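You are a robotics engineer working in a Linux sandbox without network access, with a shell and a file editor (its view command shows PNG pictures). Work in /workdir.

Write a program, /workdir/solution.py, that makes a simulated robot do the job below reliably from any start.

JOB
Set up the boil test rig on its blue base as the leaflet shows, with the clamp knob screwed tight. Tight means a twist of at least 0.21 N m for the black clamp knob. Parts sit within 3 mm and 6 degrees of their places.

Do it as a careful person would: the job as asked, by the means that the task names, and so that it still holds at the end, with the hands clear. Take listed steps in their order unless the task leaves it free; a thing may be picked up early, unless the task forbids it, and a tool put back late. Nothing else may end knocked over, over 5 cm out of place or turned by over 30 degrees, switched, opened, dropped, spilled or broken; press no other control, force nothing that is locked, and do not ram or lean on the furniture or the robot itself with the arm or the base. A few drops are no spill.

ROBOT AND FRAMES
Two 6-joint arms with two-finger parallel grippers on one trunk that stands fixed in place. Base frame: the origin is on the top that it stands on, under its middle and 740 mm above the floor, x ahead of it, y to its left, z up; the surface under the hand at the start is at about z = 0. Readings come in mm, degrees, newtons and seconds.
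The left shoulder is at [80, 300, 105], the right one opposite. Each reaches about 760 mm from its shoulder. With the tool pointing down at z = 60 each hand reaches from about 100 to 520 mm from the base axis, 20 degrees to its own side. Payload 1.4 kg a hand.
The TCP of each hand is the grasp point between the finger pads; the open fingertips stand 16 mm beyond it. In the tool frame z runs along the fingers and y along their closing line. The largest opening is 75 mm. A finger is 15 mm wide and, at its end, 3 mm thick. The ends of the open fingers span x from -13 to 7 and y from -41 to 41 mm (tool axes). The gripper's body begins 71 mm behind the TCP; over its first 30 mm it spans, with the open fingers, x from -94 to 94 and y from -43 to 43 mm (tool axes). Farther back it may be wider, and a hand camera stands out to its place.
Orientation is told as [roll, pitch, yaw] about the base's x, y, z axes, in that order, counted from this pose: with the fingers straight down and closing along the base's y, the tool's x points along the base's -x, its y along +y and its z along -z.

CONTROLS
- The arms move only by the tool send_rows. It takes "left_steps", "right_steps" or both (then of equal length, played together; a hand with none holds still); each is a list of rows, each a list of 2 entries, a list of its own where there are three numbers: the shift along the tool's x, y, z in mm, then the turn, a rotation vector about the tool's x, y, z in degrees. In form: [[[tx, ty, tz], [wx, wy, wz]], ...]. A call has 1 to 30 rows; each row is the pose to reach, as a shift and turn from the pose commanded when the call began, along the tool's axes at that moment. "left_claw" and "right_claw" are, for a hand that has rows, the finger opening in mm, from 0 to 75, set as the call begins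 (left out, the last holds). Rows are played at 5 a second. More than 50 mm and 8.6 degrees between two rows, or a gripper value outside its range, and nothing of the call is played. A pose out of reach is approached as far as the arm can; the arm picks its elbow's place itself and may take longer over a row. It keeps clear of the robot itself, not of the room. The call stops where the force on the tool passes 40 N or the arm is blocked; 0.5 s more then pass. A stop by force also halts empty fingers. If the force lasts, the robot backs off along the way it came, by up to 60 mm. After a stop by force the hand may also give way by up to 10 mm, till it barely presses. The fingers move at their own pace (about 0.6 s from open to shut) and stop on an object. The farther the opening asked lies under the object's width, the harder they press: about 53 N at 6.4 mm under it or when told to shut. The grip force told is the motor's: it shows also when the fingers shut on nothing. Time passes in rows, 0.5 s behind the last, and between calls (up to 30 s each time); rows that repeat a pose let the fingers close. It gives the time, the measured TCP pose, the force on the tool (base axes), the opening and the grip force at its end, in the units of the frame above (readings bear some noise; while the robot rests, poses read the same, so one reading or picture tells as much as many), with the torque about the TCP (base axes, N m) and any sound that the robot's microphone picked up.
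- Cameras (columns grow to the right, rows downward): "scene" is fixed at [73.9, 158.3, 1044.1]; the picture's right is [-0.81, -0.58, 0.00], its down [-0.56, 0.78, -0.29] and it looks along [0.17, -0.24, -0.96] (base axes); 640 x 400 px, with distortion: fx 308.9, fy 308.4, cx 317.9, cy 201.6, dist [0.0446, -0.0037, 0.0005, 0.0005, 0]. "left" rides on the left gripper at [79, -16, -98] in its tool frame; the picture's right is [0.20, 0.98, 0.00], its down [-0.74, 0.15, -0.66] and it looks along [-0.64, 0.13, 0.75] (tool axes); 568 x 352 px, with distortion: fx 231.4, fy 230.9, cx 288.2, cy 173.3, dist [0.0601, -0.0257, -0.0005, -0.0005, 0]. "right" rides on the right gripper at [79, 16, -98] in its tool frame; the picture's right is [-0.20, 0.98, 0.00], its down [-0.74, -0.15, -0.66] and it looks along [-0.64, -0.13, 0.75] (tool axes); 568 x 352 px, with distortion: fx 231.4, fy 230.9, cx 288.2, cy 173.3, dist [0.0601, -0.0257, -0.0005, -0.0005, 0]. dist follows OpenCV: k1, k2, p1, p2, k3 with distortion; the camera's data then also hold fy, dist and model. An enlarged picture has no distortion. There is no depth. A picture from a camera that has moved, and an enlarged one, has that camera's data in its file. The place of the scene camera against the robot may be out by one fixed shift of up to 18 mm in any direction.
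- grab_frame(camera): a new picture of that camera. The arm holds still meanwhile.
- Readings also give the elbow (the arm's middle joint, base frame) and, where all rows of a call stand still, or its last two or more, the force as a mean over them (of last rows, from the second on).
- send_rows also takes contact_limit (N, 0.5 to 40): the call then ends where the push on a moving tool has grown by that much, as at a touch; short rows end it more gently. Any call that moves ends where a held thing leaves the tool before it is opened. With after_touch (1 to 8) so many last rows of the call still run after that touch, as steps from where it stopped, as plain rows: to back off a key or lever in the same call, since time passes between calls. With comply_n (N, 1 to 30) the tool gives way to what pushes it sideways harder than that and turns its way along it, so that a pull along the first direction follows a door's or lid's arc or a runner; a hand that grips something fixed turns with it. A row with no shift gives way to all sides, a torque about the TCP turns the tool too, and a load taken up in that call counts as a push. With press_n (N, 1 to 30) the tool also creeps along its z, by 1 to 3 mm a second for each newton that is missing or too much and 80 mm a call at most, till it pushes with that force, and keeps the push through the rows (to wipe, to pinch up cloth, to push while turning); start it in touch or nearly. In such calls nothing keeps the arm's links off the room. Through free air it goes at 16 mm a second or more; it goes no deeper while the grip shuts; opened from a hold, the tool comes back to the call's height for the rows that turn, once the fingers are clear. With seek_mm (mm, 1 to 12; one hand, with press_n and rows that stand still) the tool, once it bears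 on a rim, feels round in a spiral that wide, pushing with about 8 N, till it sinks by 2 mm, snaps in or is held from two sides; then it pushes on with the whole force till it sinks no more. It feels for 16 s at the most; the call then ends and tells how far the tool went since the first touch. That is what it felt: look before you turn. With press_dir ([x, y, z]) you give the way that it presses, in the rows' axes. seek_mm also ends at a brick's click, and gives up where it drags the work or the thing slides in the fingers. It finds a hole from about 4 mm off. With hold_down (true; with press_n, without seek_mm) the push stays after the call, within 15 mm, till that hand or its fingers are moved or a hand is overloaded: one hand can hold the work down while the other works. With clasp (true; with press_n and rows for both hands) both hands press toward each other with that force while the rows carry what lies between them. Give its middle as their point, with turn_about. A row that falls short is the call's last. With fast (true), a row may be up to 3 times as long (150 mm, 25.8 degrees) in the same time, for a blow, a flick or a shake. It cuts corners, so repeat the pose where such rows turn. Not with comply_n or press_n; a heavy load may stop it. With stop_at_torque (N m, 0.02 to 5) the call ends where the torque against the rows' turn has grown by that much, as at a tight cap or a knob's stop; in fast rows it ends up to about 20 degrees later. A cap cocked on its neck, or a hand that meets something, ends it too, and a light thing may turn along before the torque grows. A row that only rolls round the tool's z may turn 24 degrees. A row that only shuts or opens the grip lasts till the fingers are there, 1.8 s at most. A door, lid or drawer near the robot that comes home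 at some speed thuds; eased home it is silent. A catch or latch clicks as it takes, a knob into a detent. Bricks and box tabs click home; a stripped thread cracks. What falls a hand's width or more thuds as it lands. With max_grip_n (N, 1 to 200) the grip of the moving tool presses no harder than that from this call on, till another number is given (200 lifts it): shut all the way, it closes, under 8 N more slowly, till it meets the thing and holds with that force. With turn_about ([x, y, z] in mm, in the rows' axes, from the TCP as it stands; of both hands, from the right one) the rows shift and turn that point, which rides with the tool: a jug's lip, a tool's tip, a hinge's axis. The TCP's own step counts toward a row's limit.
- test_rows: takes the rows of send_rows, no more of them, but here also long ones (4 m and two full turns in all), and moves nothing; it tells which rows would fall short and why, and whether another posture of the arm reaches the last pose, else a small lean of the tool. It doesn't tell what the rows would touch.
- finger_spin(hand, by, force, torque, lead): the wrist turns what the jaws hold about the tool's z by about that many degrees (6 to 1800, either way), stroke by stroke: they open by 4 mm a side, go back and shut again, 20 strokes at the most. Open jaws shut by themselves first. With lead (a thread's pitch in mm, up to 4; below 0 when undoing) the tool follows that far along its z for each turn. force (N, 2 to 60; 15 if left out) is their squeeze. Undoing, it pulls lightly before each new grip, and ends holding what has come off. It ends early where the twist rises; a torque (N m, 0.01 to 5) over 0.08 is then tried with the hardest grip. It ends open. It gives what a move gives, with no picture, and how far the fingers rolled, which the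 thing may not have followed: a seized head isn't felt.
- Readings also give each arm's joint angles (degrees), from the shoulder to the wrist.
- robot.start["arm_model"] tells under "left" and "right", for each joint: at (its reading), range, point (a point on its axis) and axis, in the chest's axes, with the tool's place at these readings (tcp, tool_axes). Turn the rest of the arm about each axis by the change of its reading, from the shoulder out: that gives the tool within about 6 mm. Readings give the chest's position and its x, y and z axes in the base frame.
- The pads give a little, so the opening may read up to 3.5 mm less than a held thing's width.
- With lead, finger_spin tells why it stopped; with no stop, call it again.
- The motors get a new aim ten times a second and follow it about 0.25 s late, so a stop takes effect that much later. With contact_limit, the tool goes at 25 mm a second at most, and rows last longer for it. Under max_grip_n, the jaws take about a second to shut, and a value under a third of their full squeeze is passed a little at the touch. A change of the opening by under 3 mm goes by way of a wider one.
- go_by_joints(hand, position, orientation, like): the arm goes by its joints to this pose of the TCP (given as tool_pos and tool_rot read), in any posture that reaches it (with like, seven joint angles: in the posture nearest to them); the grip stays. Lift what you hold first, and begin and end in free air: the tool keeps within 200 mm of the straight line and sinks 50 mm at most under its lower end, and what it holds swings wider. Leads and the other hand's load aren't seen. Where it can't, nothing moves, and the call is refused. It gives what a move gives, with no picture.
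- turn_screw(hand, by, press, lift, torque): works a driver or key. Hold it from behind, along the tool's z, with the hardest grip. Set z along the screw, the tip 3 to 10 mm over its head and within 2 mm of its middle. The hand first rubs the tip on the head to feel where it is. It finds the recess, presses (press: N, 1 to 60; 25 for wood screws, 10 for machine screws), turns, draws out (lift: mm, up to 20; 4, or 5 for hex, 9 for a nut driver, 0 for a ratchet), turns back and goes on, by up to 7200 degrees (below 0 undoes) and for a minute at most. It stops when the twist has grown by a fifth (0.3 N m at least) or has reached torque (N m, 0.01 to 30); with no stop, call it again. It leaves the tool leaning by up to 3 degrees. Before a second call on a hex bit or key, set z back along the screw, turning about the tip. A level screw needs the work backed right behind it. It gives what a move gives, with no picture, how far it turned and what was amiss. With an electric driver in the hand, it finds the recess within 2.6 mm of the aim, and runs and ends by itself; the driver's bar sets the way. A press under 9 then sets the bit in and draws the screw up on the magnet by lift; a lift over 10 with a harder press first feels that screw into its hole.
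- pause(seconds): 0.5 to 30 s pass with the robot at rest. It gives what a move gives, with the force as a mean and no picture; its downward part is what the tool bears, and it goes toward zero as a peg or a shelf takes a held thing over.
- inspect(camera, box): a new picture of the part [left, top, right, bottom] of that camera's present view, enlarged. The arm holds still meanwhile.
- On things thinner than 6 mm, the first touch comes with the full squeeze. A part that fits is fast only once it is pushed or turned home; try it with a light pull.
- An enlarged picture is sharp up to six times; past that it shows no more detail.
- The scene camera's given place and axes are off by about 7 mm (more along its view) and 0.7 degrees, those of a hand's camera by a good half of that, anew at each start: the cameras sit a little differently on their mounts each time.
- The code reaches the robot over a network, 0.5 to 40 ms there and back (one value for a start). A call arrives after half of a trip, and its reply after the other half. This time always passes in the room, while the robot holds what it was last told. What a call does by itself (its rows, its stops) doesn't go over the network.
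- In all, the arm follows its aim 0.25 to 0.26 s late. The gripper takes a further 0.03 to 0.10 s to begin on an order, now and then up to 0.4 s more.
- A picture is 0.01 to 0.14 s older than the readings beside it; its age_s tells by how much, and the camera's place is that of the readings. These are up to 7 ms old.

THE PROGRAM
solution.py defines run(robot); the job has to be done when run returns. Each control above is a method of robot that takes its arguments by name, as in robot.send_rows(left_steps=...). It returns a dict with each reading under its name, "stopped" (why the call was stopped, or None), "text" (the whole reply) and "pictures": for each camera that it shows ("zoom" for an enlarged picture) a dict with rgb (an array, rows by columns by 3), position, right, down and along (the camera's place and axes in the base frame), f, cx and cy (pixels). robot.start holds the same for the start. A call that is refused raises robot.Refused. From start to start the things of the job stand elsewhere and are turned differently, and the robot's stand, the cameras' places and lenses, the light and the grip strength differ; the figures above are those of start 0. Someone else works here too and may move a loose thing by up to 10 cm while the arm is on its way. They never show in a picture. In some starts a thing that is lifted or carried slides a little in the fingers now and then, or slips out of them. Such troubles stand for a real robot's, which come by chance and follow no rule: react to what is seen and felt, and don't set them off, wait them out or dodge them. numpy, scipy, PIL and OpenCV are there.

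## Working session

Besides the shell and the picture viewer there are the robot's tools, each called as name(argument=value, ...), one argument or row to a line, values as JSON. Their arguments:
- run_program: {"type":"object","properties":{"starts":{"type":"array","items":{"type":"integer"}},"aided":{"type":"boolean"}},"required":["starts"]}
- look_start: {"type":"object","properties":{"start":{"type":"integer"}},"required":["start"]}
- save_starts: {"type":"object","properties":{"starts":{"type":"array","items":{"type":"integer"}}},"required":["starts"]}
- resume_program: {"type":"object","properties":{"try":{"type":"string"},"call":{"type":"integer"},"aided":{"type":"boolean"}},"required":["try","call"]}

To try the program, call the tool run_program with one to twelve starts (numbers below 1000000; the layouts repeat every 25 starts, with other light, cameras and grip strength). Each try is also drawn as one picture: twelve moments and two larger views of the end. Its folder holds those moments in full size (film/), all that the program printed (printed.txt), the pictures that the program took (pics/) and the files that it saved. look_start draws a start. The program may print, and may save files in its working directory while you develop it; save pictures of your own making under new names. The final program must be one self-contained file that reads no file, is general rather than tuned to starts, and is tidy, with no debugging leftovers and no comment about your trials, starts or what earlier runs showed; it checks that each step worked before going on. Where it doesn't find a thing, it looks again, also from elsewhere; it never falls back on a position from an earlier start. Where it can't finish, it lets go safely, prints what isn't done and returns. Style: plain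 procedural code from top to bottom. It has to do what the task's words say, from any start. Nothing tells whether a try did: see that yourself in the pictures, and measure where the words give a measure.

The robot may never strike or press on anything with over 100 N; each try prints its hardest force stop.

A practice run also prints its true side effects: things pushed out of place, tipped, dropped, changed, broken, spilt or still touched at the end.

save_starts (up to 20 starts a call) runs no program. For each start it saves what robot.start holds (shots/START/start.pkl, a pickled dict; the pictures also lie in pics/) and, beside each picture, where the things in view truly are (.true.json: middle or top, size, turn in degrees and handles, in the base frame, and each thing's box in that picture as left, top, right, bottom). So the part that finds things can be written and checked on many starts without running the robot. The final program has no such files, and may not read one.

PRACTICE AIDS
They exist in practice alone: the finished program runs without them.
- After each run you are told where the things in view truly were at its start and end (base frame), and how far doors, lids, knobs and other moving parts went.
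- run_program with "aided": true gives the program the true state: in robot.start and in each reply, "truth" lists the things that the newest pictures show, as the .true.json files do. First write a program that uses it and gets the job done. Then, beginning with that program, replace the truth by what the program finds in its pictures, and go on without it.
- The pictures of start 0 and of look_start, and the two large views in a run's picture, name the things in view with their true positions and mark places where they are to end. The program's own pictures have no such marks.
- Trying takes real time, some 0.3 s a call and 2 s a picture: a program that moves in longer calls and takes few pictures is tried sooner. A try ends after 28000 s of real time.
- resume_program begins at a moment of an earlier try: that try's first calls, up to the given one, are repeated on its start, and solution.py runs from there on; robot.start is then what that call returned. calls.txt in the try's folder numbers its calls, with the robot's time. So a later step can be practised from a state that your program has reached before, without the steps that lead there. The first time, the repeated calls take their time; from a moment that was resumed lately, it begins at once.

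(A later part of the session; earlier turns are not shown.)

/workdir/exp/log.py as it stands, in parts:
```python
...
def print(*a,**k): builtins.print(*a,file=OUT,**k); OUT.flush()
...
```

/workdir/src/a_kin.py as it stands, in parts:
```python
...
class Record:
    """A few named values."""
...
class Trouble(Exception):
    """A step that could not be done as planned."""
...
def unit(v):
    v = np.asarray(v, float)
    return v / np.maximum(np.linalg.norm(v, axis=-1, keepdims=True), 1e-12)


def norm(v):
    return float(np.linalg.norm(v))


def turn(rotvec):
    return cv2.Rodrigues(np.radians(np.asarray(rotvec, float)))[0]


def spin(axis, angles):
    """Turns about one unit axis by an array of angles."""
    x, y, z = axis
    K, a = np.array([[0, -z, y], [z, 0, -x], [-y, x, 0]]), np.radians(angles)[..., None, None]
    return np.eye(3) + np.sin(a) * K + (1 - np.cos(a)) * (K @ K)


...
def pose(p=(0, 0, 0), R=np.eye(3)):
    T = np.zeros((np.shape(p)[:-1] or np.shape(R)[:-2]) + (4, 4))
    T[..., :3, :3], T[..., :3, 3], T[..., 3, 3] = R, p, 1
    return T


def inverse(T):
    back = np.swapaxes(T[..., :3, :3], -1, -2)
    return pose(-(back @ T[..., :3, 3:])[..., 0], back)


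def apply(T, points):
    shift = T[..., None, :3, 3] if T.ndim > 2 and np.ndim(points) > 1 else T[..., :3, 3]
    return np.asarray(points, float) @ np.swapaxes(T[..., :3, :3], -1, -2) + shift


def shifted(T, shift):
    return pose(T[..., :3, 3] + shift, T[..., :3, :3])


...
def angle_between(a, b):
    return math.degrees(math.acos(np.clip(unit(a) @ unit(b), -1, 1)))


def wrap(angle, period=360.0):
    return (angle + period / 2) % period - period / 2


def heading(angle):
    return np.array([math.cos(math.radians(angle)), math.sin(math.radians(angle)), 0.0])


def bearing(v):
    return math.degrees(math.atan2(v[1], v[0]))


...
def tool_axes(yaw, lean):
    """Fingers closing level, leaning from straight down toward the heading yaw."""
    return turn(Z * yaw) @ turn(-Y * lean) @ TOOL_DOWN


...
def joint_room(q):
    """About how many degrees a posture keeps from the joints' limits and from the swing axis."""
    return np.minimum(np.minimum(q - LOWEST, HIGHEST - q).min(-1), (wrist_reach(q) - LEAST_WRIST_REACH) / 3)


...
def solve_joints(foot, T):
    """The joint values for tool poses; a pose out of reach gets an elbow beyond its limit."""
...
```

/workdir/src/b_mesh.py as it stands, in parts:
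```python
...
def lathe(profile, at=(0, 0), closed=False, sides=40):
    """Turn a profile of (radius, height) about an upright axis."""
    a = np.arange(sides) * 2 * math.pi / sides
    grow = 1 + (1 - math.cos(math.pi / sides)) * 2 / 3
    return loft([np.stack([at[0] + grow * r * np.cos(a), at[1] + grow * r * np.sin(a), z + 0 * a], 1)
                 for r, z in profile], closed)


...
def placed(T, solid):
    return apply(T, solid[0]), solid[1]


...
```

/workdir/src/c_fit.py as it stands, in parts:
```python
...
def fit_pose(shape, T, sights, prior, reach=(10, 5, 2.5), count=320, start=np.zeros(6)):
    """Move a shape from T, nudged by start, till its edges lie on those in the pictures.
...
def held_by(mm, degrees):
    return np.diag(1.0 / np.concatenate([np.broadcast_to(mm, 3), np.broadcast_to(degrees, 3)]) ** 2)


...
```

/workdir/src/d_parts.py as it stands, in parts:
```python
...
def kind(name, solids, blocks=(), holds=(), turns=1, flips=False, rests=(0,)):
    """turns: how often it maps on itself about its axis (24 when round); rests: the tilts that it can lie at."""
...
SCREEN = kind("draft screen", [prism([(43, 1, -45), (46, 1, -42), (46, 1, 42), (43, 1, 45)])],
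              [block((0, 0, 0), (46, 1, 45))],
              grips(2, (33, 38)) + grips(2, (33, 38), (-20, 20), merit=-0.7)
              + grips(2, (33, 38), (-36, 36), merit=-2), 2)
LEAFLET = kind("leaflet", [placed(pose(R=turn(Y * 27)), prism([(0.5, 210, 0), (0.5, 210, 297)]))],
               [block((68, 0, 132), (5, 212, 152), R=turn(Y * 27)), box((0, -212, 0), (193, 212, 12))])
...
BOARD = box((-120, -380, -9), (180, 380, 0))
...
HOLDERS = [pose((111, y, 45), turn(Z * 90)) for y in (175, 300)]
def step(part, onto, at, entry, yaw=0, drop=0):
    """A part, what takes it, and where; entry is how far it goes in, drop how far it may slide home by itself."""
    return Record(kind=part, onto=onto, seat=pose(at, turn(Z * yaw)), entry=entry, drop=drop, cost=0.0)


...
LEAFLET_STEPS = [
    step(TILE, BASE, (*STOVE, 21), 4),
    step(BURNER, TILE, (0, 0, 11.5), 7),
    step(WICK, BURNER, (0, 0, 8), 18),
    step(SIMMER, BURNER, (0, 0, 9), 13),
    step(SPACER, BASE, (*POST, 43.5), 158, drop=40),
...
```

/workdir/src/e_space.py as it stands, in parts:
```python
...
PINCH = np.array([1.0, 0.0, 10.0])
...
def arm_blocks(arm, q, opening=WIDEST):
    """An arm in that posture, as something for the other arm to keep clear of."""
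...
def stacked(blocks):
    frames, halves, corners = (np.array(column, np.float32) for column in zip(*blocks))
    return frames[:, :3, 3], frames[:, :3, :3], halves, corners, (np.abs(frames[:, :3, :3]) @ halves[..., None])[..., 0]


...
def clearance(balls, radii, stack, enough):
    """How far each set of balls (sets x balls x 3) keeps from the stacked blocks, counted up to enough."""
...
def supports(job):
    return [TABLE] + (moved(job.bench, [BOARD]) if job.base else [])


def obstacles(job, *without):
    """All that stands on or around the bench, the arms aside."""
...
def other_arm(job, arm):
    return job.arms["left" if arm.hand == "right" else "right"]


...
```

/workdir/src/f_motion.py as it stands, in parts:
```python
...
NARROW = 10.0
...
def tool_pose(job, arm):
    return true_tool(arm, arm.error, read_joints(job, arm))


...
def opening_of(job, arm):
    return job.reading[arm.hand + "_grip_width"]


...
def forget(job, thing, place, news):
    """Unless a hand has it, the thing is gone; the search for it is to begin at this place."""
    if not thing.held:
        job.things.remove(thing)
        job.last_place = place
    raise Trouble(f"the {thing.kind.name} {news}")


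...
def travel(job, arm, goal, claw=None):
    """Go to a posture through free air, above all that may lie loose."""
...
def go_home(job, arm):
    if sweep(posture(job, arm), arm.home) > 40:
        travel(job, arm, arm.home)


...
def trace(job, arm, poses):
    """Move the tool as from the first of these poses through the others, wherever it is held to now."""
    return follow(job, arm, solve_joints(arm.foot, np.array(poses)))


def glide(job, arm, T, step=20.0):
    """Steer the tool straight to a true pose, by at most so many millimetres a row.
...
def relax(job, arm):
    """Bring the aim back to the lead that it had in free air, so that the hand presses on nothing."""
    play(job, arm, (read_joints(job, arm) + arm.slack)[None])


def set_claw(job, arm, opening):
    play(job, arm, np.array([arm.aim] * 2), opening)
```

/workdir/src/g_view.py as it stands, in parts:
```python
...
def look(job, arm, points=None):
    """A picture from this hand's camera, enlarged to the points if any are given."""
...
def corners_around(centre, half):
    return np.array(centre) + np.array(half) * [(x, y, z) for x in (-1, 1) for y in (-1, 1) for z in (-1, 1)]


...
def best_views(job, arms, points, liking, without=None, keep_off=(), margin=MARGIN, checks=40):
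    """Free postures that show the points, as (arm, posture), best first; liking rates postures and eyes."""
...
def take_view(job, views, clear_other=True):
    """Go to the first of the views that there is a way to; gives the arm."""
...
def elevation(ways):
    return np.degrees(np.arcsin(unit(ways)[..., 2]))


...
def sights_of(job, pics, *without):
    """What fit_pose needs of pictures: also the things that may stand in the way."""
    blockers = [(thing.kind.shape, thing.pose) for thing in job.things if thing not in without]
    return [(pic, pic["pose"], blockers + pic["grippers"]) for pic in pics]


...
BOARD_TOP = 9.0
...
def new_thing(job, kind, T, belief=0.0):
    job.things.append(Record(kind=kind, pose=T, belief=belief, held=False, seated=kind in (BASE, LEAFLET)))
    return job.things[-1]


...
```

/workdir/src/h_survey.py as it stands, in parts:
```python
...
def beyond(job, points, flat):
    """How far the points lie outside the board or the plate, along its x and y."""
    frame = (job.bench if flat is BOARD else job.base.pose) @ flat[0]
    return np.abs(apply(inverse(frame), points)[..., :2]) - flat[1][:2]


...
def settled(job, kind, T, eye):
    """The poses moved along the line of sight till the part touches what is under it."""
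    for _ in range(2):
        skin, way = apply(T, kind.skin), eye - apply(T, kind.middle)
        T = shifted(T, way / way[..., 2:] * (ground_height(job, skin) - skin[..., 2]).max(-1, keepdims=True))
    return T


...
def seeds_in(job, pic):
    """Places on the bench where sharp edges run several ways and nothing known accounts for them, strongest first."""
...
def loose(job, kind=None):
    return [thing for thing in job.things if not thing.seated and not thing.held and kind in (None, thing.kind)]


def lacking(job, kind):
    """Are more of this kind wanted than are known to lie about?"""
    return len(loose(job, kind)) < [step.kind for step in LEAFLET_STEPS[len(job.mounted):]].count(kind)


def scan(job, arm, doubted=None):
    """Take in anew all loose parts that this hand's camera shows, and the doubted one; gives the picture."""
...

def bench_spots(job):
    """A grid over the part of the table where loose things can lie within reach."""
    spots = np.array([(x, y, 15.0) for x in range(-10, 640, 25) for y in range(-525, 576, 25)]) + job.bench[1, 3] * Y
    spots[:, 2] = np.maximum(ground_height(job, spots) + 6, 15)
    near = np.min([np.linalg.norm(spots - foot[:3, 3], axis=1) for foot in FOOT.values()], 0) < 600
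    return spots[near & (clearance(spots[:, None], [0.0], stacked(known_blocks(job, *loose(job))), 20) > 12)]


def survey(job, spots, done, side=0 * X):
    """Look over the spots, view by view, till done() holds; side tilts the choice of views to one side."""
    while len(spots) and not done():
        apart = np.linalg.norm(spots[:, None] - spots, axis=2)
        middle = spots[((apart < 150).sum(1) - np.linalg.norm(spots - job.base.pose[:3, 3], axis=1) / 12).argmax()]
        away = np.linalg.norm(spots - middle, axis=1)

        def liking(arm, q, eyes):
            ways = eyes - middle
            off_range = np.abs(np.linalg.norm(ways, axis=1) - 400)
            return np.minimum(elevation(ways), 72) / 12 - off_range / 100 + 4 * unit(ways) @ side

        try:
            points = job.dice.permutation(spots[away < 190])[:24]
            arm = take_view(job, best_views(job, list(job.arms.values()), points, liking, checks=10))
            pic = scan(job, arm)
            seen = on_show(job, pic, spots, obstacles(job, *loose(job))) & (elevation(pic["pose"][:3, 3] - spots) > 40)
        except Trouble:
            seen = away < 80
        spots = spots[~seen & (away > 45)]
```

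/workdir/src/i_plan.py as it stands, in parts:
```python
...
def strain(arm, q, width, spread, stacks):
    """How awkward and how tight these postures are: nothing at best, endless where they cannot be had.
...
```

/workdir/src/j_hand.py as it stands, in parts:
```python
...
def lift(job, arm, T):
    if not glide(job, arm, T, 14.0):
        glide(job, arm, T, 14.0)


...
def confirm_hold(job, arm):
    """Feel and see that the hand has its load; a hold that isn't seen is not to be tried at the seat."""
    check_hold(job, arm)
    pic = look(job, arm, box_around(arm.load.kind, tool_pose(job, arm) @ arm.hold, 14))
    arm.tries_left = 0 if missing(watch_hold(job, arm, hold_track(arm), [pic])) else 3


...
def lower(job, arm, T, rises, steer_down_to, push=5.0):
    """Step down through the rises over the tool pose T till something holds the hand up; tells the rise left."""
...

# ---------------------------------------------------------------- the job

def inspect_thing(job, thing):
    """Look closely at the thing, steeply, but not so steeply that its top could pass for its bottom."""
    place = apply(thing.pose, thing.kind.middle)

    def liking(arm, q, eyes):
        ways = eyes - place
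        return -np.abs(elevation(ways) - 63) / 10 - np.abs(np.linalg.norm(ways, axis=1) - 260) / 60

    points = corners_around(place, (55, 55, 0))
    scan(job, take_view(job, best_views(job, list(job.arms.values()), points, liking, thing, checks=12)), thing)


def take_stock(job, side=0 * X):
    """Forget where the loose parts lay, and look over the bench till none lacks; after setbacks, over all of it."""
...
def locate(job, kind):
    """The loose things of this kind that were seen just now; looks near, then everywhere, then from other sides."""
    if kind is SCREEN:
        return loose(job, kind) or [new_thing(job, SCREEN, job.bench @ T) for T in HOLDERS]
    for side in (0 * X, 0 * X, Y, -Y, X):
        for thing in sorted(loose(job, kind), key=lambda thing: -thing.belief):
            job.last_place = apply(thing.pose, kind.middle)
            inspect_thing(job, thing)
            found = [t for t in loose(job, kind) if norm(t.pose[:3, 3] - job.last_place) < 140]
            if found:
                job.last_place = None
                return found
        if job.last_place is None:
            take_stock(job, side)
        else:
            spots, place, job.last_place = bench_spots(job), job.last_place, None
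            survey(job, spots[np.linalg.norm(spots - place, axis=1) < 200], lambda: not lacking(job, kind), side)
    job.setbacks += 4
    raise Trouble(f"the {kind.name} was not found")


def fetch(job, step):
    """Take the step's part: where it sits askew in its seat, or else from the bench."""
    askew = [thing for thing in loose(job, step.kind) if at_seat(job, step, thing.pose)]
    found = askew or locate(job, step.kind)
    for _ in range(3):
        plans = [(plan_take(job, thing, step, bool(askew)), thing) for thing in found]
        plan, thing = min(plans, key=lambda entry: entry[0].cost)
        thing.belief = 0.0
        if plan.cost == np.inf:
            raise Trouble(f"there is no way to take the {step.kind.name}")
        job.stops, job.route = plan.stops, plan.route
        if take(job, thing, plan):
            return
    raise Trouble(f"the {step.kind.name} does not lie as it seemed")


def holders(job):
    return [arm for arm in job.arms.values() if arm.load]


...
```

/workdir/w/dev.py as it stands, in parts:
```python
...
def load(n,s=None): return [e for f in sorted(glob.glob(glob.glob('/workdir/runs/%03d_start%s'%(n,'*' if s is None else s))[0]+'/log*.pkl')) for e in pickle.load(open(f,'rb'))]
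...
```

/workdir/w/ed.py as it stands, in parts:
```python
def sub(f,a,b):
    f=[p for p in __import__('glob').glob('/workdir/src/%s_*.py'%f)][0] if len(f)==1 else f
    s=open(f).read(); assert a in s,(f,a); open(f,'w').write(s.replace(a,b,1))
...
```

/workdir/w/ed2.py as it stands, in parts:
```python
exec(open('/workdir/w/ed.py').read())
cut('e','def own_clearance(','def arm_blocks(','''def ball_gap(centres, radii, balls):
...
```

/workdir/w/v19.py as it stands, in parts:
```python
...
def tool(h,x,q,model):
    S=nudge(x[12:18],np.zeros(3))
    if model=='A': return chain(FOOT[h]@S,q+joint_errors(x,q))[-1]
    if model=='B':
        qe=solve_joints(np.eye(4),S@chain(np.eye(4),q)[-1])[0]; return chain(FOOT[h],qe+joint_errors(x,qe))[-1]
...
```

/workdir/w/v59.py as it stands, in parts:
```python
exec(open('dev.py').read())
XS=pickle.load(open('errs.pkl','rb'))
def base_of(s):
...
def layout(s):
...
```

```bash
cd /workdir; cat > w/v80.py <<'E'
import cv2,json,numpy as np
from scipy.optimize import least_squares
for d,n,P in (('043_start202',1526,(341,268,11)),('043_start221',1735,(377,165,18))):
    f=f'/workdir/runs/{d}/pics/{n}_zoom.png'; j=json.load(open(f[:-3]+'json')); im=cv2.imread(f)
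    s=np.arange(-80,80,.2); G=np.stack(np.meshgrid(s,-s,[0]),-1)[:,:,0]+P; v=G-j['position']
    c=np.stack([v@j['right'],v@j['down'],v@j['along']],-1); u=(c[...,:2]/c[...,2:]*j['f']+[j['cx'],j['cy']]).astype(np.float32)
    cv2.imwrite(f'/workdir/w/t_{n}.png',cv2.remap(im,u,None,cv2.INTER_CUBIC))
cv2.imwrite('/workdir/w/a.png',np.hstack([cv2.imread(f'/workdir/w/t_{n}.png') for n in (1526,1735)]))
E
python w/v80.py; cat w/dev.py | head -40; for s in 202 221; do echo; awk '{print}' runs/043_start$s/calls.txt | sed -n '1p'; done; python - <<'E'
for s,a,b in ((202,1495,1640),(221,1590,1745)):
    L=[l.split() for l in open(f'/workdir/runs/043_start{s}/calls.txt') if l[0].isdigit()]
    print(s,' '.join(f"{l[0]}{l[3][0]}" +(f"@{float(l[1]):.0f}" if int(l[0])%10==0 else '') for l in L if a<=int(l[0])<=b))
E
```

```text
import sys,glob,pickle,time,os
for _f in sorted(glob.glob('/workdir/src/[a-y]_*.py')): exec(compile(open(_f).read(),_f,'exec'))
np.set_printoptions(precision=2,suppress=True,linewidth=200)
def load(n,s=None): return [e for f in sorted(glob.glob(glob.glob('/workdir/runs/%03d_start%s'%(n,'*' if s is None else s))[0]+'/log*.pkl')) for e in pickle.load(open(f,'rb'))]
def shot(e):
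    c,p=list(e['pictures'].items())[0]; p=dict(p); p['rgb']=cv2.imdecode(p['rgb'],1); return p
def campose(p): return pose(p['position'],Rotation.from_matrix(np.array([p['right'],p['down'],p['along']]).T).as_matrix())
def sheet(ims,cols,name='/workdir/w/a.png',size=None):
    size=size or (ims[0].shape[1],ims[0].shape[0])
    ims=[cv2.resize(i,size,interpolation=cv2.INTER_AREA) if (i.shape[1],i.shape[0])!=size else i for i in ims]
    while len(ims)%cols: ims.append(np.zeros_like(ims[0]))
    cv2.imwrite(name,np.vstack([np.hstack(ims[i:i+cols]) for i in range(0,len(ims),cols)])[...,::-1])
def gam(im,g=0.6): return (255*(im/255.)**g).astype(np.uint8)
def overlay(pic,items,scale=1,count=900,g=0.7,blockers=(),text=None,im=None):
    if im is None: im=cv2.resize(gam(pic['rgb'],g),None,fx=scale,fy=scale,interpolation=cv2.INTER_CUBIC)
    for k,(m,T) in enumerate(items):
        P,_,o,_=visible_edges(pic,m,T,count,blockers)
        for u,oo in zip((project(pic,apply(T,P))+0.5)*scale-0.5,o):
            x,y=int(round(u[0])),int(round(u[1])); im[y,x]=[(255,0,255),(0,255,0),(255,255,0),(0,255,255)][k%4] 
    if text: cv2.putText(im,text,(3,14),0,0.45,(255,255,255),1)
    return im
def edge_samples(shape,eye,count,sharp=0.85):
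    front=(shape["N"]@eye>shape["D"])[shape["sides"]]; outline=front[:,0]!=front[:,1]
    use=np.flatnonzero(outline|(front[:,0]&shape["fold"]))
    a,b=shape["V"][shape["ends"][use]].transpose(1,0,2)
    length=np.linalg.norm(np.cross(b-a,unit(a-eye)),axis=1)+1e-9; total=np.cumsum(length)
    spots=(np.arange(count)+0.5)*total[-1]/count; k=np.searchsorted(total,spots); t=(total[k]-spots)/length[k]
    P=b[k]-t[:,None]*(b-a)[k]; seen=~hidden(shape,eye,P)
    return shape['ends'][use][k][seen],t[seen],P[seen],unit(b-a)[k][seen]
def fit_shape(build,par,free,views,reach=(6,4,3,2,1.5,1.5),count=900,sig=1.5,pp=None):
    """views: list of [T_cam_obj,[pics],blockers]; par dict; updates in place"""
    p0=dict(par)
    for px in reach:
        m=build(par); dV=[]
        for k in free: dV.append((build({**par,k:par[k]+0.01})['V']-m['V'])/0.01)
        dV=np.array(dV); n=len(free); D=[]
        for v in views:
            T=v[0]; rows=[]
            for pic in v[1]:
                e,t,P,W=edge_samples(m,inverse(T)[:3,3],count); keep=in_frame(pic,apply(T,P))

1 1.6 s send_rows

1 1.6 s send_rows
202 1495i 1496s 1497s 1498s 1499s 1500s@1813 1501s 1502s 1503s 1504s 1505s 1506s 1507s 1508s 1509p 1510i@1821 1511i 1512i 1513i 1514s 1515s 1516s 1517p 1518i 1519s 1520s@1842 1521p 1522i 1523s 1524g 1525s 1526p 1527i 1528s 1529s 1530p@1864 1531i 1532s 1533s 1534p 1535i 1536s 1537s 1538p 1539i 1540s@1889 1541p 1542i 1543i 1544i 1545i 1546s 1547p 1548i 1549i 1550i@1898 1551i 1552i 1553i 1554i 1555i 1556s 1557s 1558s 1559p 1560i@1911 1561i 1562i 1563s 1564s 1565p 1566i 1567i 1568s 1569s 1570p@1934 1571i 1572i 1573s 1574s 1575p 1576i 1577i 1578i 1579i 1580i@1943 1581i 1582i 1583i 1584i 1585s 1586s 1587p 1588i 1589s 1590s@1961 1591p 1592i 1593i 1594i 1595i 1596s 1597p 1598i 1599s 1600p@1973 1601i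 1602s 1603s 1604p 1605i 1606i 1607s 1608p 1609i 1610s@1992 1611s 1612p 1613i 1614i 1615i 1616s 1617s 1618p 1619i 1620s@2013 1621s 1622p 1623i 1624s 1625s 1626p 1627i 1628s 1629s 1630p@2038 1631i 1632s 1633s 1634p 1635i 1636s 1637s 1638p 1639i 1640s@2060
221 1590p@2040 1591i 1592i 1593i 1594i 1595s 1596p 1597i 1598i 1599i 1600i@2044 1601s 1602p 1603i 1604i 1605i 1606i 1607s 1608s 1609s 1610s@2051 1611s 1612s 1613s 1614s 1615s 1616s 1617s 1618s 1619s 1620p@2060 1621i 1622i 1623i 1624i 1625s 1626s 1627s 1628p 1629i 1630s@2074 1631g 1632p 1633i 1634s 1635g 1636p 1637i 1638s 1639s 1640s@2093 1641p 1642i 1643s 1644s 1645p 1646i 1647s 1648g 1649p 1650i@2110 1651s 1652s 1653p 1654i 1655s 1656s 1657p 1658i 1659s 1660s@2130 1661p 1662i 1663s 1664p 1665i 1666i 1667i 1668i 1669s 1670s@2145 1671p 1672i 1673i 1674s 1675s 1676p 1677i 1678i 1679i 1680i@2155 1681i 1682i 1683s 1684p 1685i 1686i 1687s 1688s 1689p 1690i@2170 1691i 1692s 1693p 1694i 1695i 1696s 1697p 1698i 1699i 1700s@2186 1701p 1702i 1703i 1704s 1705s 1706p 1707i 1708i 1709s 1710p@2204 1711i 1712s 1713s 1714p 1715i 1716i 1717s 1718s 1719p 1720i@2224 1721i 1722s 1723p 1724i 1725s 1726p 1727i 1728s 1729s 1730s@2247 1731p 1732i 1733s 1734s 1735g 1736p 1737i 1738s 1739p 1740i@2264 1741s 1742p 1743i 1744s 1745p
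```

View /workdir/w/a.png

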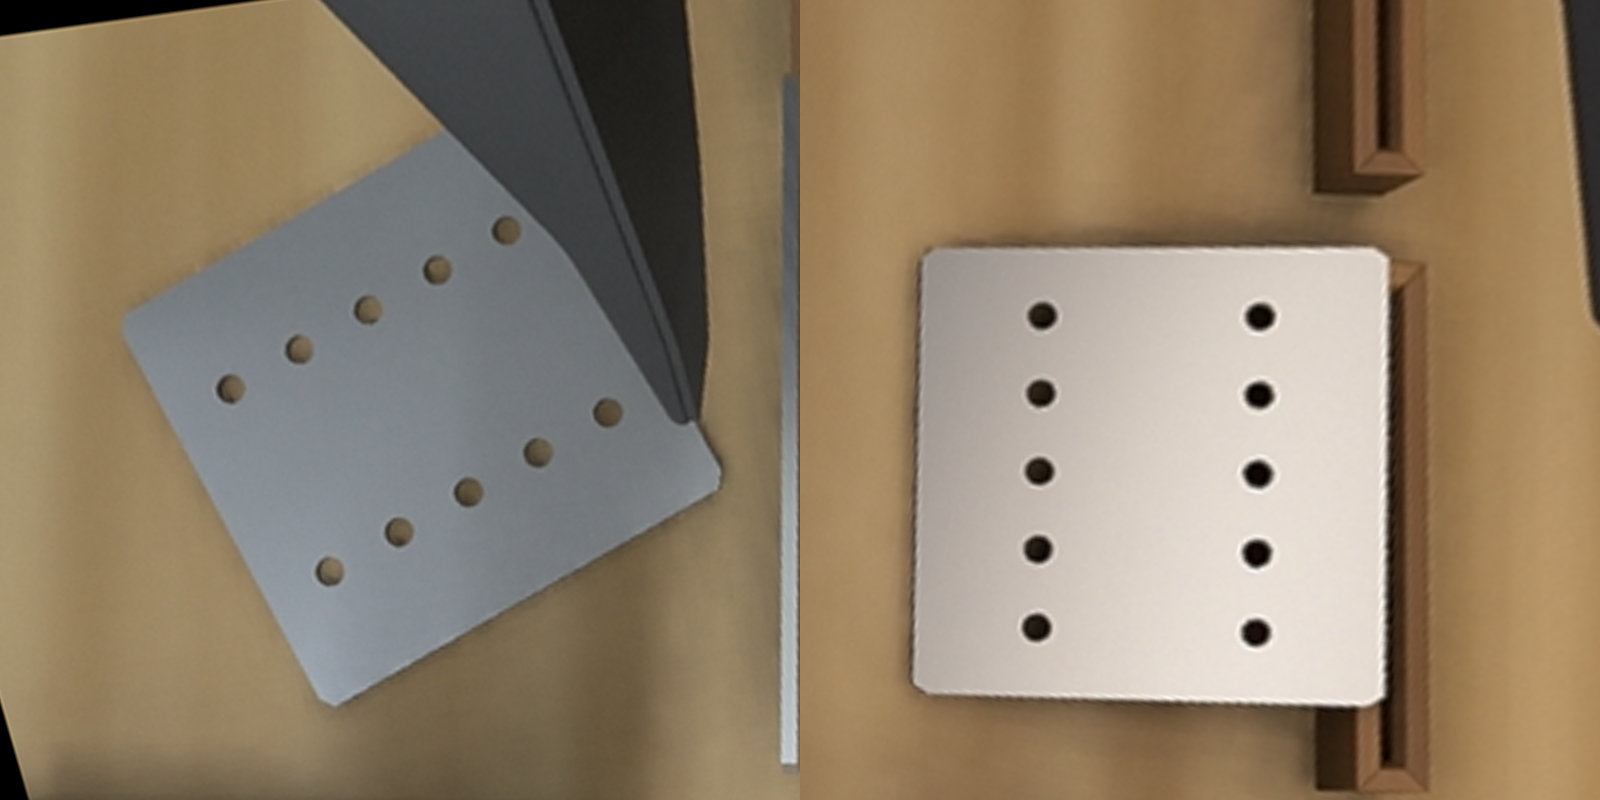

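```bash
cd /workdir; cp -r src w/src_bak12; cat w/ed.py; python - <<'E'
exec(open('/workdir/w/ed.py').read())
sub('d','''LEAFLET = kind("leaflet",''','''VENTS = [placed(pose((x, 0, z), turn(X * 90)), lathe([(3, -1), (3, 1)], sides=12))
         for x in range(-32, 33, 16) for z in (-21, 21)]
FALLEN_SCREEN = kind("draft screen", SCREEN.solids + VENTS, SCREEN.blocks, rests=(90, 65, 35))
LEAFLET = kind("leaflet",''')

sub('h','''def survey(job, spots, done, side=0 * X):
    """Look over the spots, view by view, till done() holds; side tilts the choice of views to one side."""''',
'''def survey(job, spots, done, side=0 * X, take_in=scan):
    """Look over the spots, view by view, till done() holds; side tilts the choice of views to one side."""''')
sub('h','pic = scan(job, arm)\n','pic = take_in(job, arm)\n')

sub('j','''def inspect_thing(job, thing):
    """Look closely at the thing, steeply, but not so steeply that its top could pass for its bottom."""
    place = apply(thing.pose, thing.kind.middle)

    def liking(arm, q, eyes):
        ways = eyes - place
        return -np.abs(elevation(ways) - 63) / 10 - np.abs(np.linalg.norm(ways, axis=1) - 260) / 60

    points = corners_around(place, (55, 55, 0))
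    scan(job, take_view(job, best_views(job, list(job.arms.values()), points, liking, thing, checks=12)), thing)


''','')
sub('j','inspect_thing(job, thing)','scan(job, view_of(job, thing), thing)')
sub('h','''def bench_spots(job):''','''def view_of(job, thing):
    """Bring a camera close over the thing, but not so steeply that its top could pass for its bottom; gives the arm."""
    place = apply(thing.pose, thing.kind.middle)

    def liking(arm, q, eyes):
        ways = eyes - place
        return -np.abs(elevation(ways) - 63) / 10 - np.abs(np.linalg.norm(ways, axis=1) - 260) / 60

    points = corners_around(place, (55, 55, 0))
    return take_view(job, best_views(job, list(job.arms.values()), points, liking, thing, checks=12))


def bench_spots(job):''')

sub('j','''# ---------------------------------------------------------------- the job
''','''# ---------------------------------------------------------------- picking up a fallen screen
# Lying flat, a screen is too wide for the fingers. It is dragged till it juts over the board's edge; there one finger
# slips under it, with the hand dipping just enough to clear the table.

SCOOP_DIP = 22.0
SCOOP_OPENING = 42.0
SCOOP_RUN = 26.0


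def slope_of(T):
    """By how many degrees a screen at this pose is off level."""
    return abs(wrap(angle_between(T[:3, 1], Z), 180))


def laid_flat(T, spots):
    """A screen turned about as at T, lying on the board at these spots."""
    along = heading(bearing(T[:3, 0]))
    return pose(spots * (1, 1, 0) + (BOARD_TOP + 1) * Z, np.column_stack([along, Z, np.cross(along, Z)]))


def spot_screen(job, arm, seed, *without):
    """The pose of a screen that lies or leans near the seed, or None; its vents tell its sides from its ends."""
    pic = look(job, arm, corners_around(seed, (110, 110, 0)))
    sights, per_mm = sights_of(job, [pic], *without), pic["f"] / norm(seed - pic["pose"][:3, 3])
    reach = np.maximum(per_mm * np.array([8, 4, 2, 1]), 2)
    fits = [fit_pose(FALLEN_SCREEN.shape, T @ pose(R=turn(Y * angle)), sights, held_by(8, 10), reach, 500)
            for T in guesses_at(job, pic, FALLEN_SCREEN, seed) for angle in (0, 90)]
    fit = max(fits, key=lambda fit: fit.evidence, default=None)
    if fit and fit.share > 0.6 and fit.in_view > 0.45 and fit.pose[2, 3] < 70:
        level = settled(job, SCREEN, shifted(laid_flat(fit.pose, fit.pose[:3, 3]), (fit.pose[2, 3] - BOARD_TOP) * Z),
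                        pic["pose"][:3, 3])
        flat = fit_pose(FALLEN_SCREEN.shape, level, sights, held_by((3, 1, 3), (0.3, 3, 0.3)), reach[1:], 500)
        return flat.pose if flat.share > fit.share - 0.04 else fit.pose


def scan_for_screen(job, arm):
    """Take in a fallen screen, if this hand's camera shows one; gives the picture."""
    wide = look(job, arm)
    for seed in seeds_in(job, wide)[:5]:
        T = spot_screen(job, arm, seed) if lacking(job, SCREEN) else None
        if T is not None and all(norm(T[:3, 3] - thing.pose[:3, 3]) > 15 for thing in job.things):
            new_thing(job, SCREEN, T)
    return wide


def strain_along(job, arm, thing, tools, opening):
    """The worst strain along each row of tool poses."""
    other, q = other_arm(job, arm), solve_joints(arm.foot, tools)
    around = stacked(obstacles(job, thing) + arm_blocks(other, other.home, NARROW))
    costs, able = np.full(len(tools), np.inf), (joint_room(q) > 0.5).all(1)
    if able.any():
        along = strain(arm, q[able].reshape(-1, 6), opening, 0, (stacked(supports(job)), around, around))
        costs[able] = along.reshape(able.sum(), -1).max(1)
    return costs


def plan_scoop(job, thing, T):
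    """How best to get a finger under a screen lying at T: the arm, the way in, the tool's last pose and the hold."""
    best, found = Record(cost=np.inf), []
    for side in range(0, 360, 90):
        for along in (-36, -30, -15, 0, 15, 30, 36):
            point = turn(Y * side) @ (along, 0, 37.5)
            if beyond(job, apply(T, point), BOARD).max() > 12:
                found += [(pose(point, turn(Y * (side + skew)) @ tool_axes(flip, 0)) @ pose(-PINCH),
                           abs(skew) / 15 + abs(along) / 30) for skew in range(-30, 31, 15) for flip in (0, 180)]
    if found:
        holds, costs = map(np.array, zip(*found))
        level = T @ holds
        ways = unit(level[:, :3, 2] * (1, 1, 0))
        up = np.sign(level[:, 2, 1])
        axes = level[:, :3, :3] @ spin(X, up * SCOOP_DIP)
        lower_tips = np.outer(up, -Y * SCOOP_OPENING / 2) + (1, 0, 16)
        tools = pose(apply(level, (1, 0, 16)) * (1, 1, 0) + 4 * Z - (axes @ lower_tips[..., None])[..., 0], axes)
        starts = shifted(tools, -SCOOP_RUN * ways)
        runs = np.stack([shifted(starts, 45 * Z), starts, tools, shifted(tools, 60 * Z)], 1)
        for arm in job.arms.values():
            totals = costs + strain_along(job, arm, thing, runs, SCOOP_OPENING)
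            k = totals.argmin()
            if totals[k] < best.cost:
                best = Record(arm=arm, way=ways[k], tool=tools[k], hold=inverse(holds[k]), cost=totals[k])
    return best


def drag_routes(job, thing):
    """Routes of two legs for the screen's middle to places at the board's edge, with their costs, cheapest first."""
    start, (P, half, _) = thing.pose[:3, 3], BOARD
    grid = apply(job.bench @ P, [(x, y, 0) for x in np.linspace(-1, 1, 9) * (half[0] - 11)
                                 for y in np.linspace(-1, 1, 23) * (half[1] - 11)])
    grid[:, 2], stack = start[2], stacked(obstacles(job, thing))
    grid = grid[np.linalg.norm(grid - start, axis=1) < 330]
    outline = apply(laid_flat(thing.pose, 0 * X), SCREEN.skin[::3]) + 5 * Z

    def leg_costs(froms, tos):
        spots = np.linspace(*np.broadcast_arrays(froms, tos), 10, axis=1)[:, 1:] * (1, 1, 0)
        rubbing = 10 - clearance(spots.reshape(-1, 1, 3) + outline, [0.0], stack, 10).reshape(len(spots), -1)
        return np.linalg.norm(tos - froms, axis=1) * (1 + rubbing.mean(1)) / 60

    first_legs, routes = leg_costs(start, grid), []
    for end in grid[beyond(job, grid, BOARD).max(1) > -12]:
        costs = first_legs + leg_costs(grid, end)
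        routes.append((costs.min(), np.array([start, grid[costs.argmin()], end])))
    return sorted(routes, key=lambda entry: entry[0])


def plan_drag(job, thing):
    """The arm, and the tool's poses along the best route to a place from which the screen can be scooped up."""
    best = Record(cost=np.inf)
    axes = np.array([tool_axes(yaw, lean) for yaw in range(0, 360, 15) for lean in (0, 12, 25)])
    for cost, route in drag_routes(job, thing):
        if cost < best.cost:
            cost += plan_scoop(job, thing, laid_flat(thing.pose, route[-1])).cost
        if cost < best.cost:
            spots = np.vstack([np.linspace(a, b, 2 + int(norm(a - b) / 30)) for a, b in zip(route, route[1:])])
            tools = pose(spots - (axes @ (1, 0, 16))[:, None], axes[:, None] + 0 * spots[..., None])
            checked = np.concatenate([shifted(tools, 6 * Z), shifted(tools[:, [0, -1]], 45 * Z)], 1)
            for arm in job.arms.values():
                totals = cost + strain_along(job, arm, thing, checked, 0) + 4 * (1 + axes[:, 2, 2])
                if totals.min() < best.cost:
                    best = Record(arm=arm, tools=tools[totals.argmin()], cost=totals.min())
    if best.cost == np.inf:
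        raise Trouble("there is no way to drag the draft screen to the board's edge")
    return best


def drag(job, thing):
    """Press the shut fingers lightly on the screen's middle and draw it toward the board's edge.

    One that leans is only drawn till it lies flat.
    """
    plan = plan_drag(job, thing)
    arm, tools = plan.arm, plan.tools
    fine = np.vstack([pose(np.linspace(a, b, 5)[1:, :3, 3], a[:3, :3]) for a, b in zip(tools, tools[1:])])
    if slope_of(thing.pose) > 3:
        fine = fine[np.linalg.norm(fine[:, :3, 3] - tools[0, :3, 3], axis=1) < 45]
        fine = shifted(fine, np.linspace(0 * Z, (BOARD_TOP + 1 - thing.pose[2, 3]) * Z, len(fine)))
    go_home(job, other_arm(job, arm))
    travel(job, arm, solve_joints(arm.foot, shifted(tools[0], 45 * Z)), 0)
    try:
        lower(job, arm, tools[0], (20, 12, *range(8, -21, -2)), 12, 4.0)
        trace(job, arm, [tools[0], *fine, fine[-1], fine[-1]])
        relax(job, arm)
    finally:
        lift(job, arm, shifted(tool_pose(job, arm), 45 * Z))
    thing.pose = shifted(thing.pose, (fine[-1] - tools[0])[:3, 3])


def scoop(job, thing, plan):
    """Feel for the table, slide the lower finger under the screen, tip it up into line with the pads, and grip it."""
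    arm, start = plan.arm, shifted(plan.tool, -SCOOP_RUN * plan.way)
    go_home(job, other_arm(job, arm))
    travel(job, arm, solve_joints(arm.foot, shifted(start, 45 * Z)), SCOOP_OPENING)
    try:
        left = lower(job, arm, start, (20, 10, 6, *np.arange(3, -9, -1.5)), 6, 2.0)
        if left > 4:
            raise Trouble("the finger could not get down beside the draft screen")
        relax(job, arm)
        for share in (1, 0.5, 0, 0):
            glide(job, arm, shifted(plan.tool, (left + 0.5) * Z - share * SCOOP_RUN * plan.way), 5.0)
        set_claw(job, arm, 9)
        glide(job, arm, shifted(tool_pose(job, arm), 14 * Z), 5.0)
        set_claw(job, arm, 0)
        if not 0.3 < opening_of(job, arm) < 4.5:
            set_claw(job, arm, SCOOP_OPENING)
            raise Trouble("the fingers missed the draft screen")
        arm.load, arm.grip_width, arm.held_width, thing.held = thing, 2.0, opening_of(job, arm), True
        arm.hold = max(plan.hold @ [np.eye(4), pose(R=turn(X * 180))], key=lambda hold: inverse(hold)[2, 3])
    finally:
        lift(job, arm, shifted(plan.tool, 60 * Z))
    job.route, job.stops = "seat", []
    confirm_hold(job, arm)


def retrieve(job, thing):
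    for _ in range(5):
        T = spot_screen(job, view_of(job, thing), thing.pose[:3, 3], thing)
        if T is None:
            forget(job, thing, thing.pose[:3, 3], "is not where it was")
        thing.pose, plan = T, plan_scoop(job, thing, T)
        if slope_of(T) < 3 and plan.cost < 12:
            return scoop(job, thing, plan)
        drag(job, thing)
    raise Trouble("the draft screen could not be dragged to the board's edge")


def locate_screens(job):
    """The loose screens; one that lacks is sought near where it was lost, then all over, then in the holders."""
    spots, place = bench_spots(job), job.base.pose[:3, 3] if job.last_place is None else job.last_place
    for reach, side in ((130, 0 * X), (250, Y), (500, -X))[:1 if loose(job, SCREEN) else 3]:
        near = spots[np.linalg.norm(spots - place, axis=1) < reach]
        survey(job, near, lambda: not lacking(job, SCREEN), side, scan_for_screen)
    return loose(job, SCREEN) or [new_thing(job, SCREEN, job.bench @ T) for T in HOLDERS]


# ---------------------------------------------------------------- the job
''')
sub('j','''    if kind is SCREEN:
        return loose(job, kind) or [new_thing(job, SCREEN, job.bench @ T) for T in HOLDERS]
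''','''    if kind is SCREEN:
        return locate_screens(job)
''')
sub('j','''    found = askew or locate(job, step.kind)
''','''    found = askew or locate(job, step.kind)
    fallen = [thing for thing in found if thing.kind is SCREEN and slope_of(thing.pose) < 62]
    if fallen and (fallen == found or job.setbacks > 4):
        return retrieve(job, fallen[0])
    found = [thing for thing in found if thing not in fallen]
''')
E
cat > w/v81.py <<'E'
exec(open('v59.py').read().split("if __name__")[0])
import json
def built(s,screens=1):
    job=layout(s); job.things=[job.base,job.leaflet]
    for st in LEAFLET_STEPS[:13+screens]:
        t=new_thing(job,st.kind,job.base.pose@st.place); t.seated=True; job.mounted.append(t)
    return job
if __name__=='__main__':
  for s,P,yaw in ((2,(341,268,10),30),(21,(377,165,17),90),(2,(360,380,10),10),(21,(300,150,10),45),(5,(380,200,10),70),(7,(440,60,10),0)):
    job=built(s); T=pose(P,turn(Z*yaw)@turn(X*90)); th=new_thing(job,SCREEN,T); t0=time.time()
    try:
        p=plan_drag(job,th); end=apply(p.tools[-1],(1,0,16)); sc=plan_scoop(job,th,laid_flat(T,end))
        print(s,job.base.pose[:2,3],P,'drag',p.arm.hand,'%.1f'%p.cost,end.round(),len(p.tools),'scoop',sc.arm.hand,'%.1f'%sc.cost,sc.way,sc.tool[:3,2],apply(inverse(sc.hold),PINCH),solve_joints(sc.arm.foot,sc.tool).round(),'%.1fs'%(time.time()-t0))
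    except Trouble as e: print(s,P,e)
E
cd w; python v81.py
```

```text
def sub(f,a,b):
    f=[p for p in __import__('glob').glob('/workdir/src/%s_*.py'%f)][0] if len(f)==1 else f
    s=open(f).read(); assert a in s,(f,a); open(f,'w').write(s.replace(a,b,1))
def cut(f,a,b,new):
    """replace from the start of a up to the start of b (b None: to the end)"""
    f=[p for p in __import__('glob').glob('/workdir/src/%s_*.py'%f)][0] if len(f)==1 else f
    s=open(f).read(); i=s.index(a); j=len(s) if b is None else s.index(b,i+1); open(f,'w').write(s[:i]+new+s[j:])
2 [314.  80.] (341, 268, 10) drag left 24.1 [205. 214.  10.] 9 scoop right 21.0 [0.71 0.71 0.  ] [ 0.66  0.66 -0.37] [-37.5   0.   -0. ] [ 84.  29.  41. -42.  36. 107.] 0.7s
21 [314. -20.] (377, 165, 17) drag left 5.0 [205. 148.  17.] 9 scoop right 2.1 [0. 1. 0.] [ 0.    0.93 -0.37] [-37.5  -0.  -36. ] [ 76.  18.  64. -60. -13. -95.] 0.6s
2 [314.  80.] (360, 380, 10) drag left 4.8 [274. 449.  10.] 7 scoop left 3.0 [0.98 0.17 0.  ] [ 0.91  0.16 -0.37] [-37.5  -0.  -36. ] [ 87.   1.  70. -11.  65. -32.] 0.5s
21 [314. -20.] (300, 150, 10) drag left 4.0 [205. 181.  10.] 7 scoop right 2.4 [0.26 0.97 0.  ] [ 0.24  0.9  -0.37] [-37.5  -0.   -0. ] [ 84.  25.  51. -54.   8. -87.] 0.6s
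5 [314.  80.] (380, 200, 10) drag left 14.8 [240. 449.  10.] 13 scoop left 2.5 [ 0.94 -0.34  0.  ] [ 0.87 -0.32 -0.37] [ 15.   -0.  -37.5] [86. 28. 33. 63. 63. 37.] 0.7s
7 [314.  80.] (440, 60, 10) drag right 9.2 [ 205. -121.   10.] 16 scoop left 2.3 [-0. -1.  0.] [-0.   -0.93 -0.37] [-30.    0.  -37.5] [-73.  15.  70. -62.  16.  97.] 0.8s
```

```bash
cd /workdir/w; cat > v82.py <<'E'
exec(open('v81.py').read().split("if __name__=='__main__':\n  for s,P")[0])
for s in (2,21):
  job=built(s); B=job.base.pose[:3,3]; print(s,B,[a.home for a in job.arms.values()])
  for x,y in [(-109,y) for y in (0,67,134,200,268,335,369)]+[(x,369) for x in (-74,-40,-5,30,65)]+[(169,y) for y in (0,134,268,369)]:
    out=[]
    for yaw in (0,15,30,45,60,75):
        T=pose(B+(x,y,1),turn(Z*yaw)@turn(X*90)); th=new_thing(job,SCREEN,T); p=plan_scoop(job,th,T); job.things.remove(th)
        out.append('%s%4.1f'%(p.arm.hand[0],p.cost) if p.cost<99 else '  -  ')
    print((x,y),*out)
E
python v82.py; python - <<'E'
exec(open('/workdir/w/v59.py').read().split("if __name__")[0].replace("open('dev.py')","open('/workdir/w/dev.py')"))
print([tuple(base_of(s)[:2,3].astype(int)) for s in range(25)])
E
```

```text
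2 [314.  80.   9.] [array([ 29.17, -36.  ,  12.  ,  66.  ,   0.  ,   0.  ]), array([ -0., -36.,  12.,  66.,   0.,   0.])]
(-109, 0) r 8.9 r14.1   -   r 5.1 r 5.3 r 5.3
(-109, 67) r 1.6 r 3.0 r 7.8 r 2.4 r 1.9 r 0.9
(-109, 134) r 1.4 r 2.6 r21.2 r 2.6 r 2.2 r 0.9
(-109, 200)   -     -     -     -     -     -  
(-109, 268)   -     -     -     -     -     -  
(-109, 335) l11.7   -     -     -     -   l10.5
(-109, 369) l 8.0 l10.5   -   l 4.9 l 4.7 l 4.6
(-74, 369) l 4.0 l 6.4   -   l 3.9 l 3.3 l 2.4
(-40, 369) l 3.1 l 5.1   -   l 3.7 l 3.2 l 2.2
(-5, 369) l 2.5 l 3.8   -   l 3.7 l 3.2 l 2.2
(30, 369) l 2.3 l 3.5   -   l 3.7 l 3.2 l 2.2
(65, 369) l 2.0 l 3.2   -   l 3.4 l 2.9 l 1.9
(169, 0)   -     -     -     -     -     -  
(169, 134)   -     -     -     -     -     -  
(169, 268)   -     -     -     -     -     -  
(169, 369) l 1.4 l 2.6 l 9.1 l 2.9 l 2.4 l 1.4
21 [314. -20.   9.] [array([  8.33, -36.  ,  12.  ,  66.  ,   0.  ,   0.  ]), array([-16.67, -36.  ,  12.  ,  66.  ,   0.  ,   0.  ])]
(-109, 0)   -   r13.2 r20.9   -   r12.2   -  
(-109, 67) r33.9   -   l10.9 l25.5 l10.2 r16.0
(-109, 134) r 2.3 r 3.2 r 4.0 r 1.7 r 3.5 r 1.5
(-109, 200) r 2.4 r 3.6 r25.5 r 2.4 r 1.9 r 0.9
(-109, 268) r10.6 r 5.9 r23.1   -   r 8.0 r 5.4
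(-109, 335)   -     -     -     -     -     -  
(-109, 369)   -     -     -     -     -     -  
(-74, 369)   -     -     -     -     -     -  
(-40, 369)   -     -     -   l12.0 l 9.3   -  
(-5, 369) l11.3   -     -   l 4.3 l 3.8 l 3.5
(30, 369) l 3.7 l 5.1   -   l 3.7 l 3.1 l 2.3
(65, 369) l 3.4 l 4.8   -   l 3.3 l 2.7 l 2.0
(169, 0)   -     -     -     -     -     -  
(169, 134)   -     -     -     -     -     -  
(169, 268)   -     -     -     -     -   l 6.8
(169, 369) l 1.5 l 2.9 l 3.1 l 2.1 l 1.6 l 0.9
[(np.int64(314), np.int64(-120)), (np.int64(314), np.int64(-120)), (np.int64(314), np.int64(80)), (np.int64(314), np.int64(180)), (np.int64(314), np.int64(80)), (np.int64(314), np.int64(80)), (np.int64(314), np.int64(-120)), (np.int64(314), np.int64(80)), (np.int64(314), np.int64(80)), (np.int64(314), np.int64(180)), (np.int64(314), np.int64(80)), (np.int64(314), np.int64(130)), (np.int64(314), np.int64(-120)), (np.int64(314), np.int64(-120)), (np.int64(314), np.int64(-120)), (np.int64(314), np.int64(-120)), (np.int64(314), np.int64(-20)), (np.int64(264), np.int64(80)), (np.int64(314), np.int64(-20)), (np.int64(314), np.int64(80)), (np.int64(314), np.int64(30)), (np.int64(314), np.int64(-20)), (np.int64(314), np.int64(130)), (np.int64(314), np.int64(80)), (np.int64(314), np.int64(-120))]
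```

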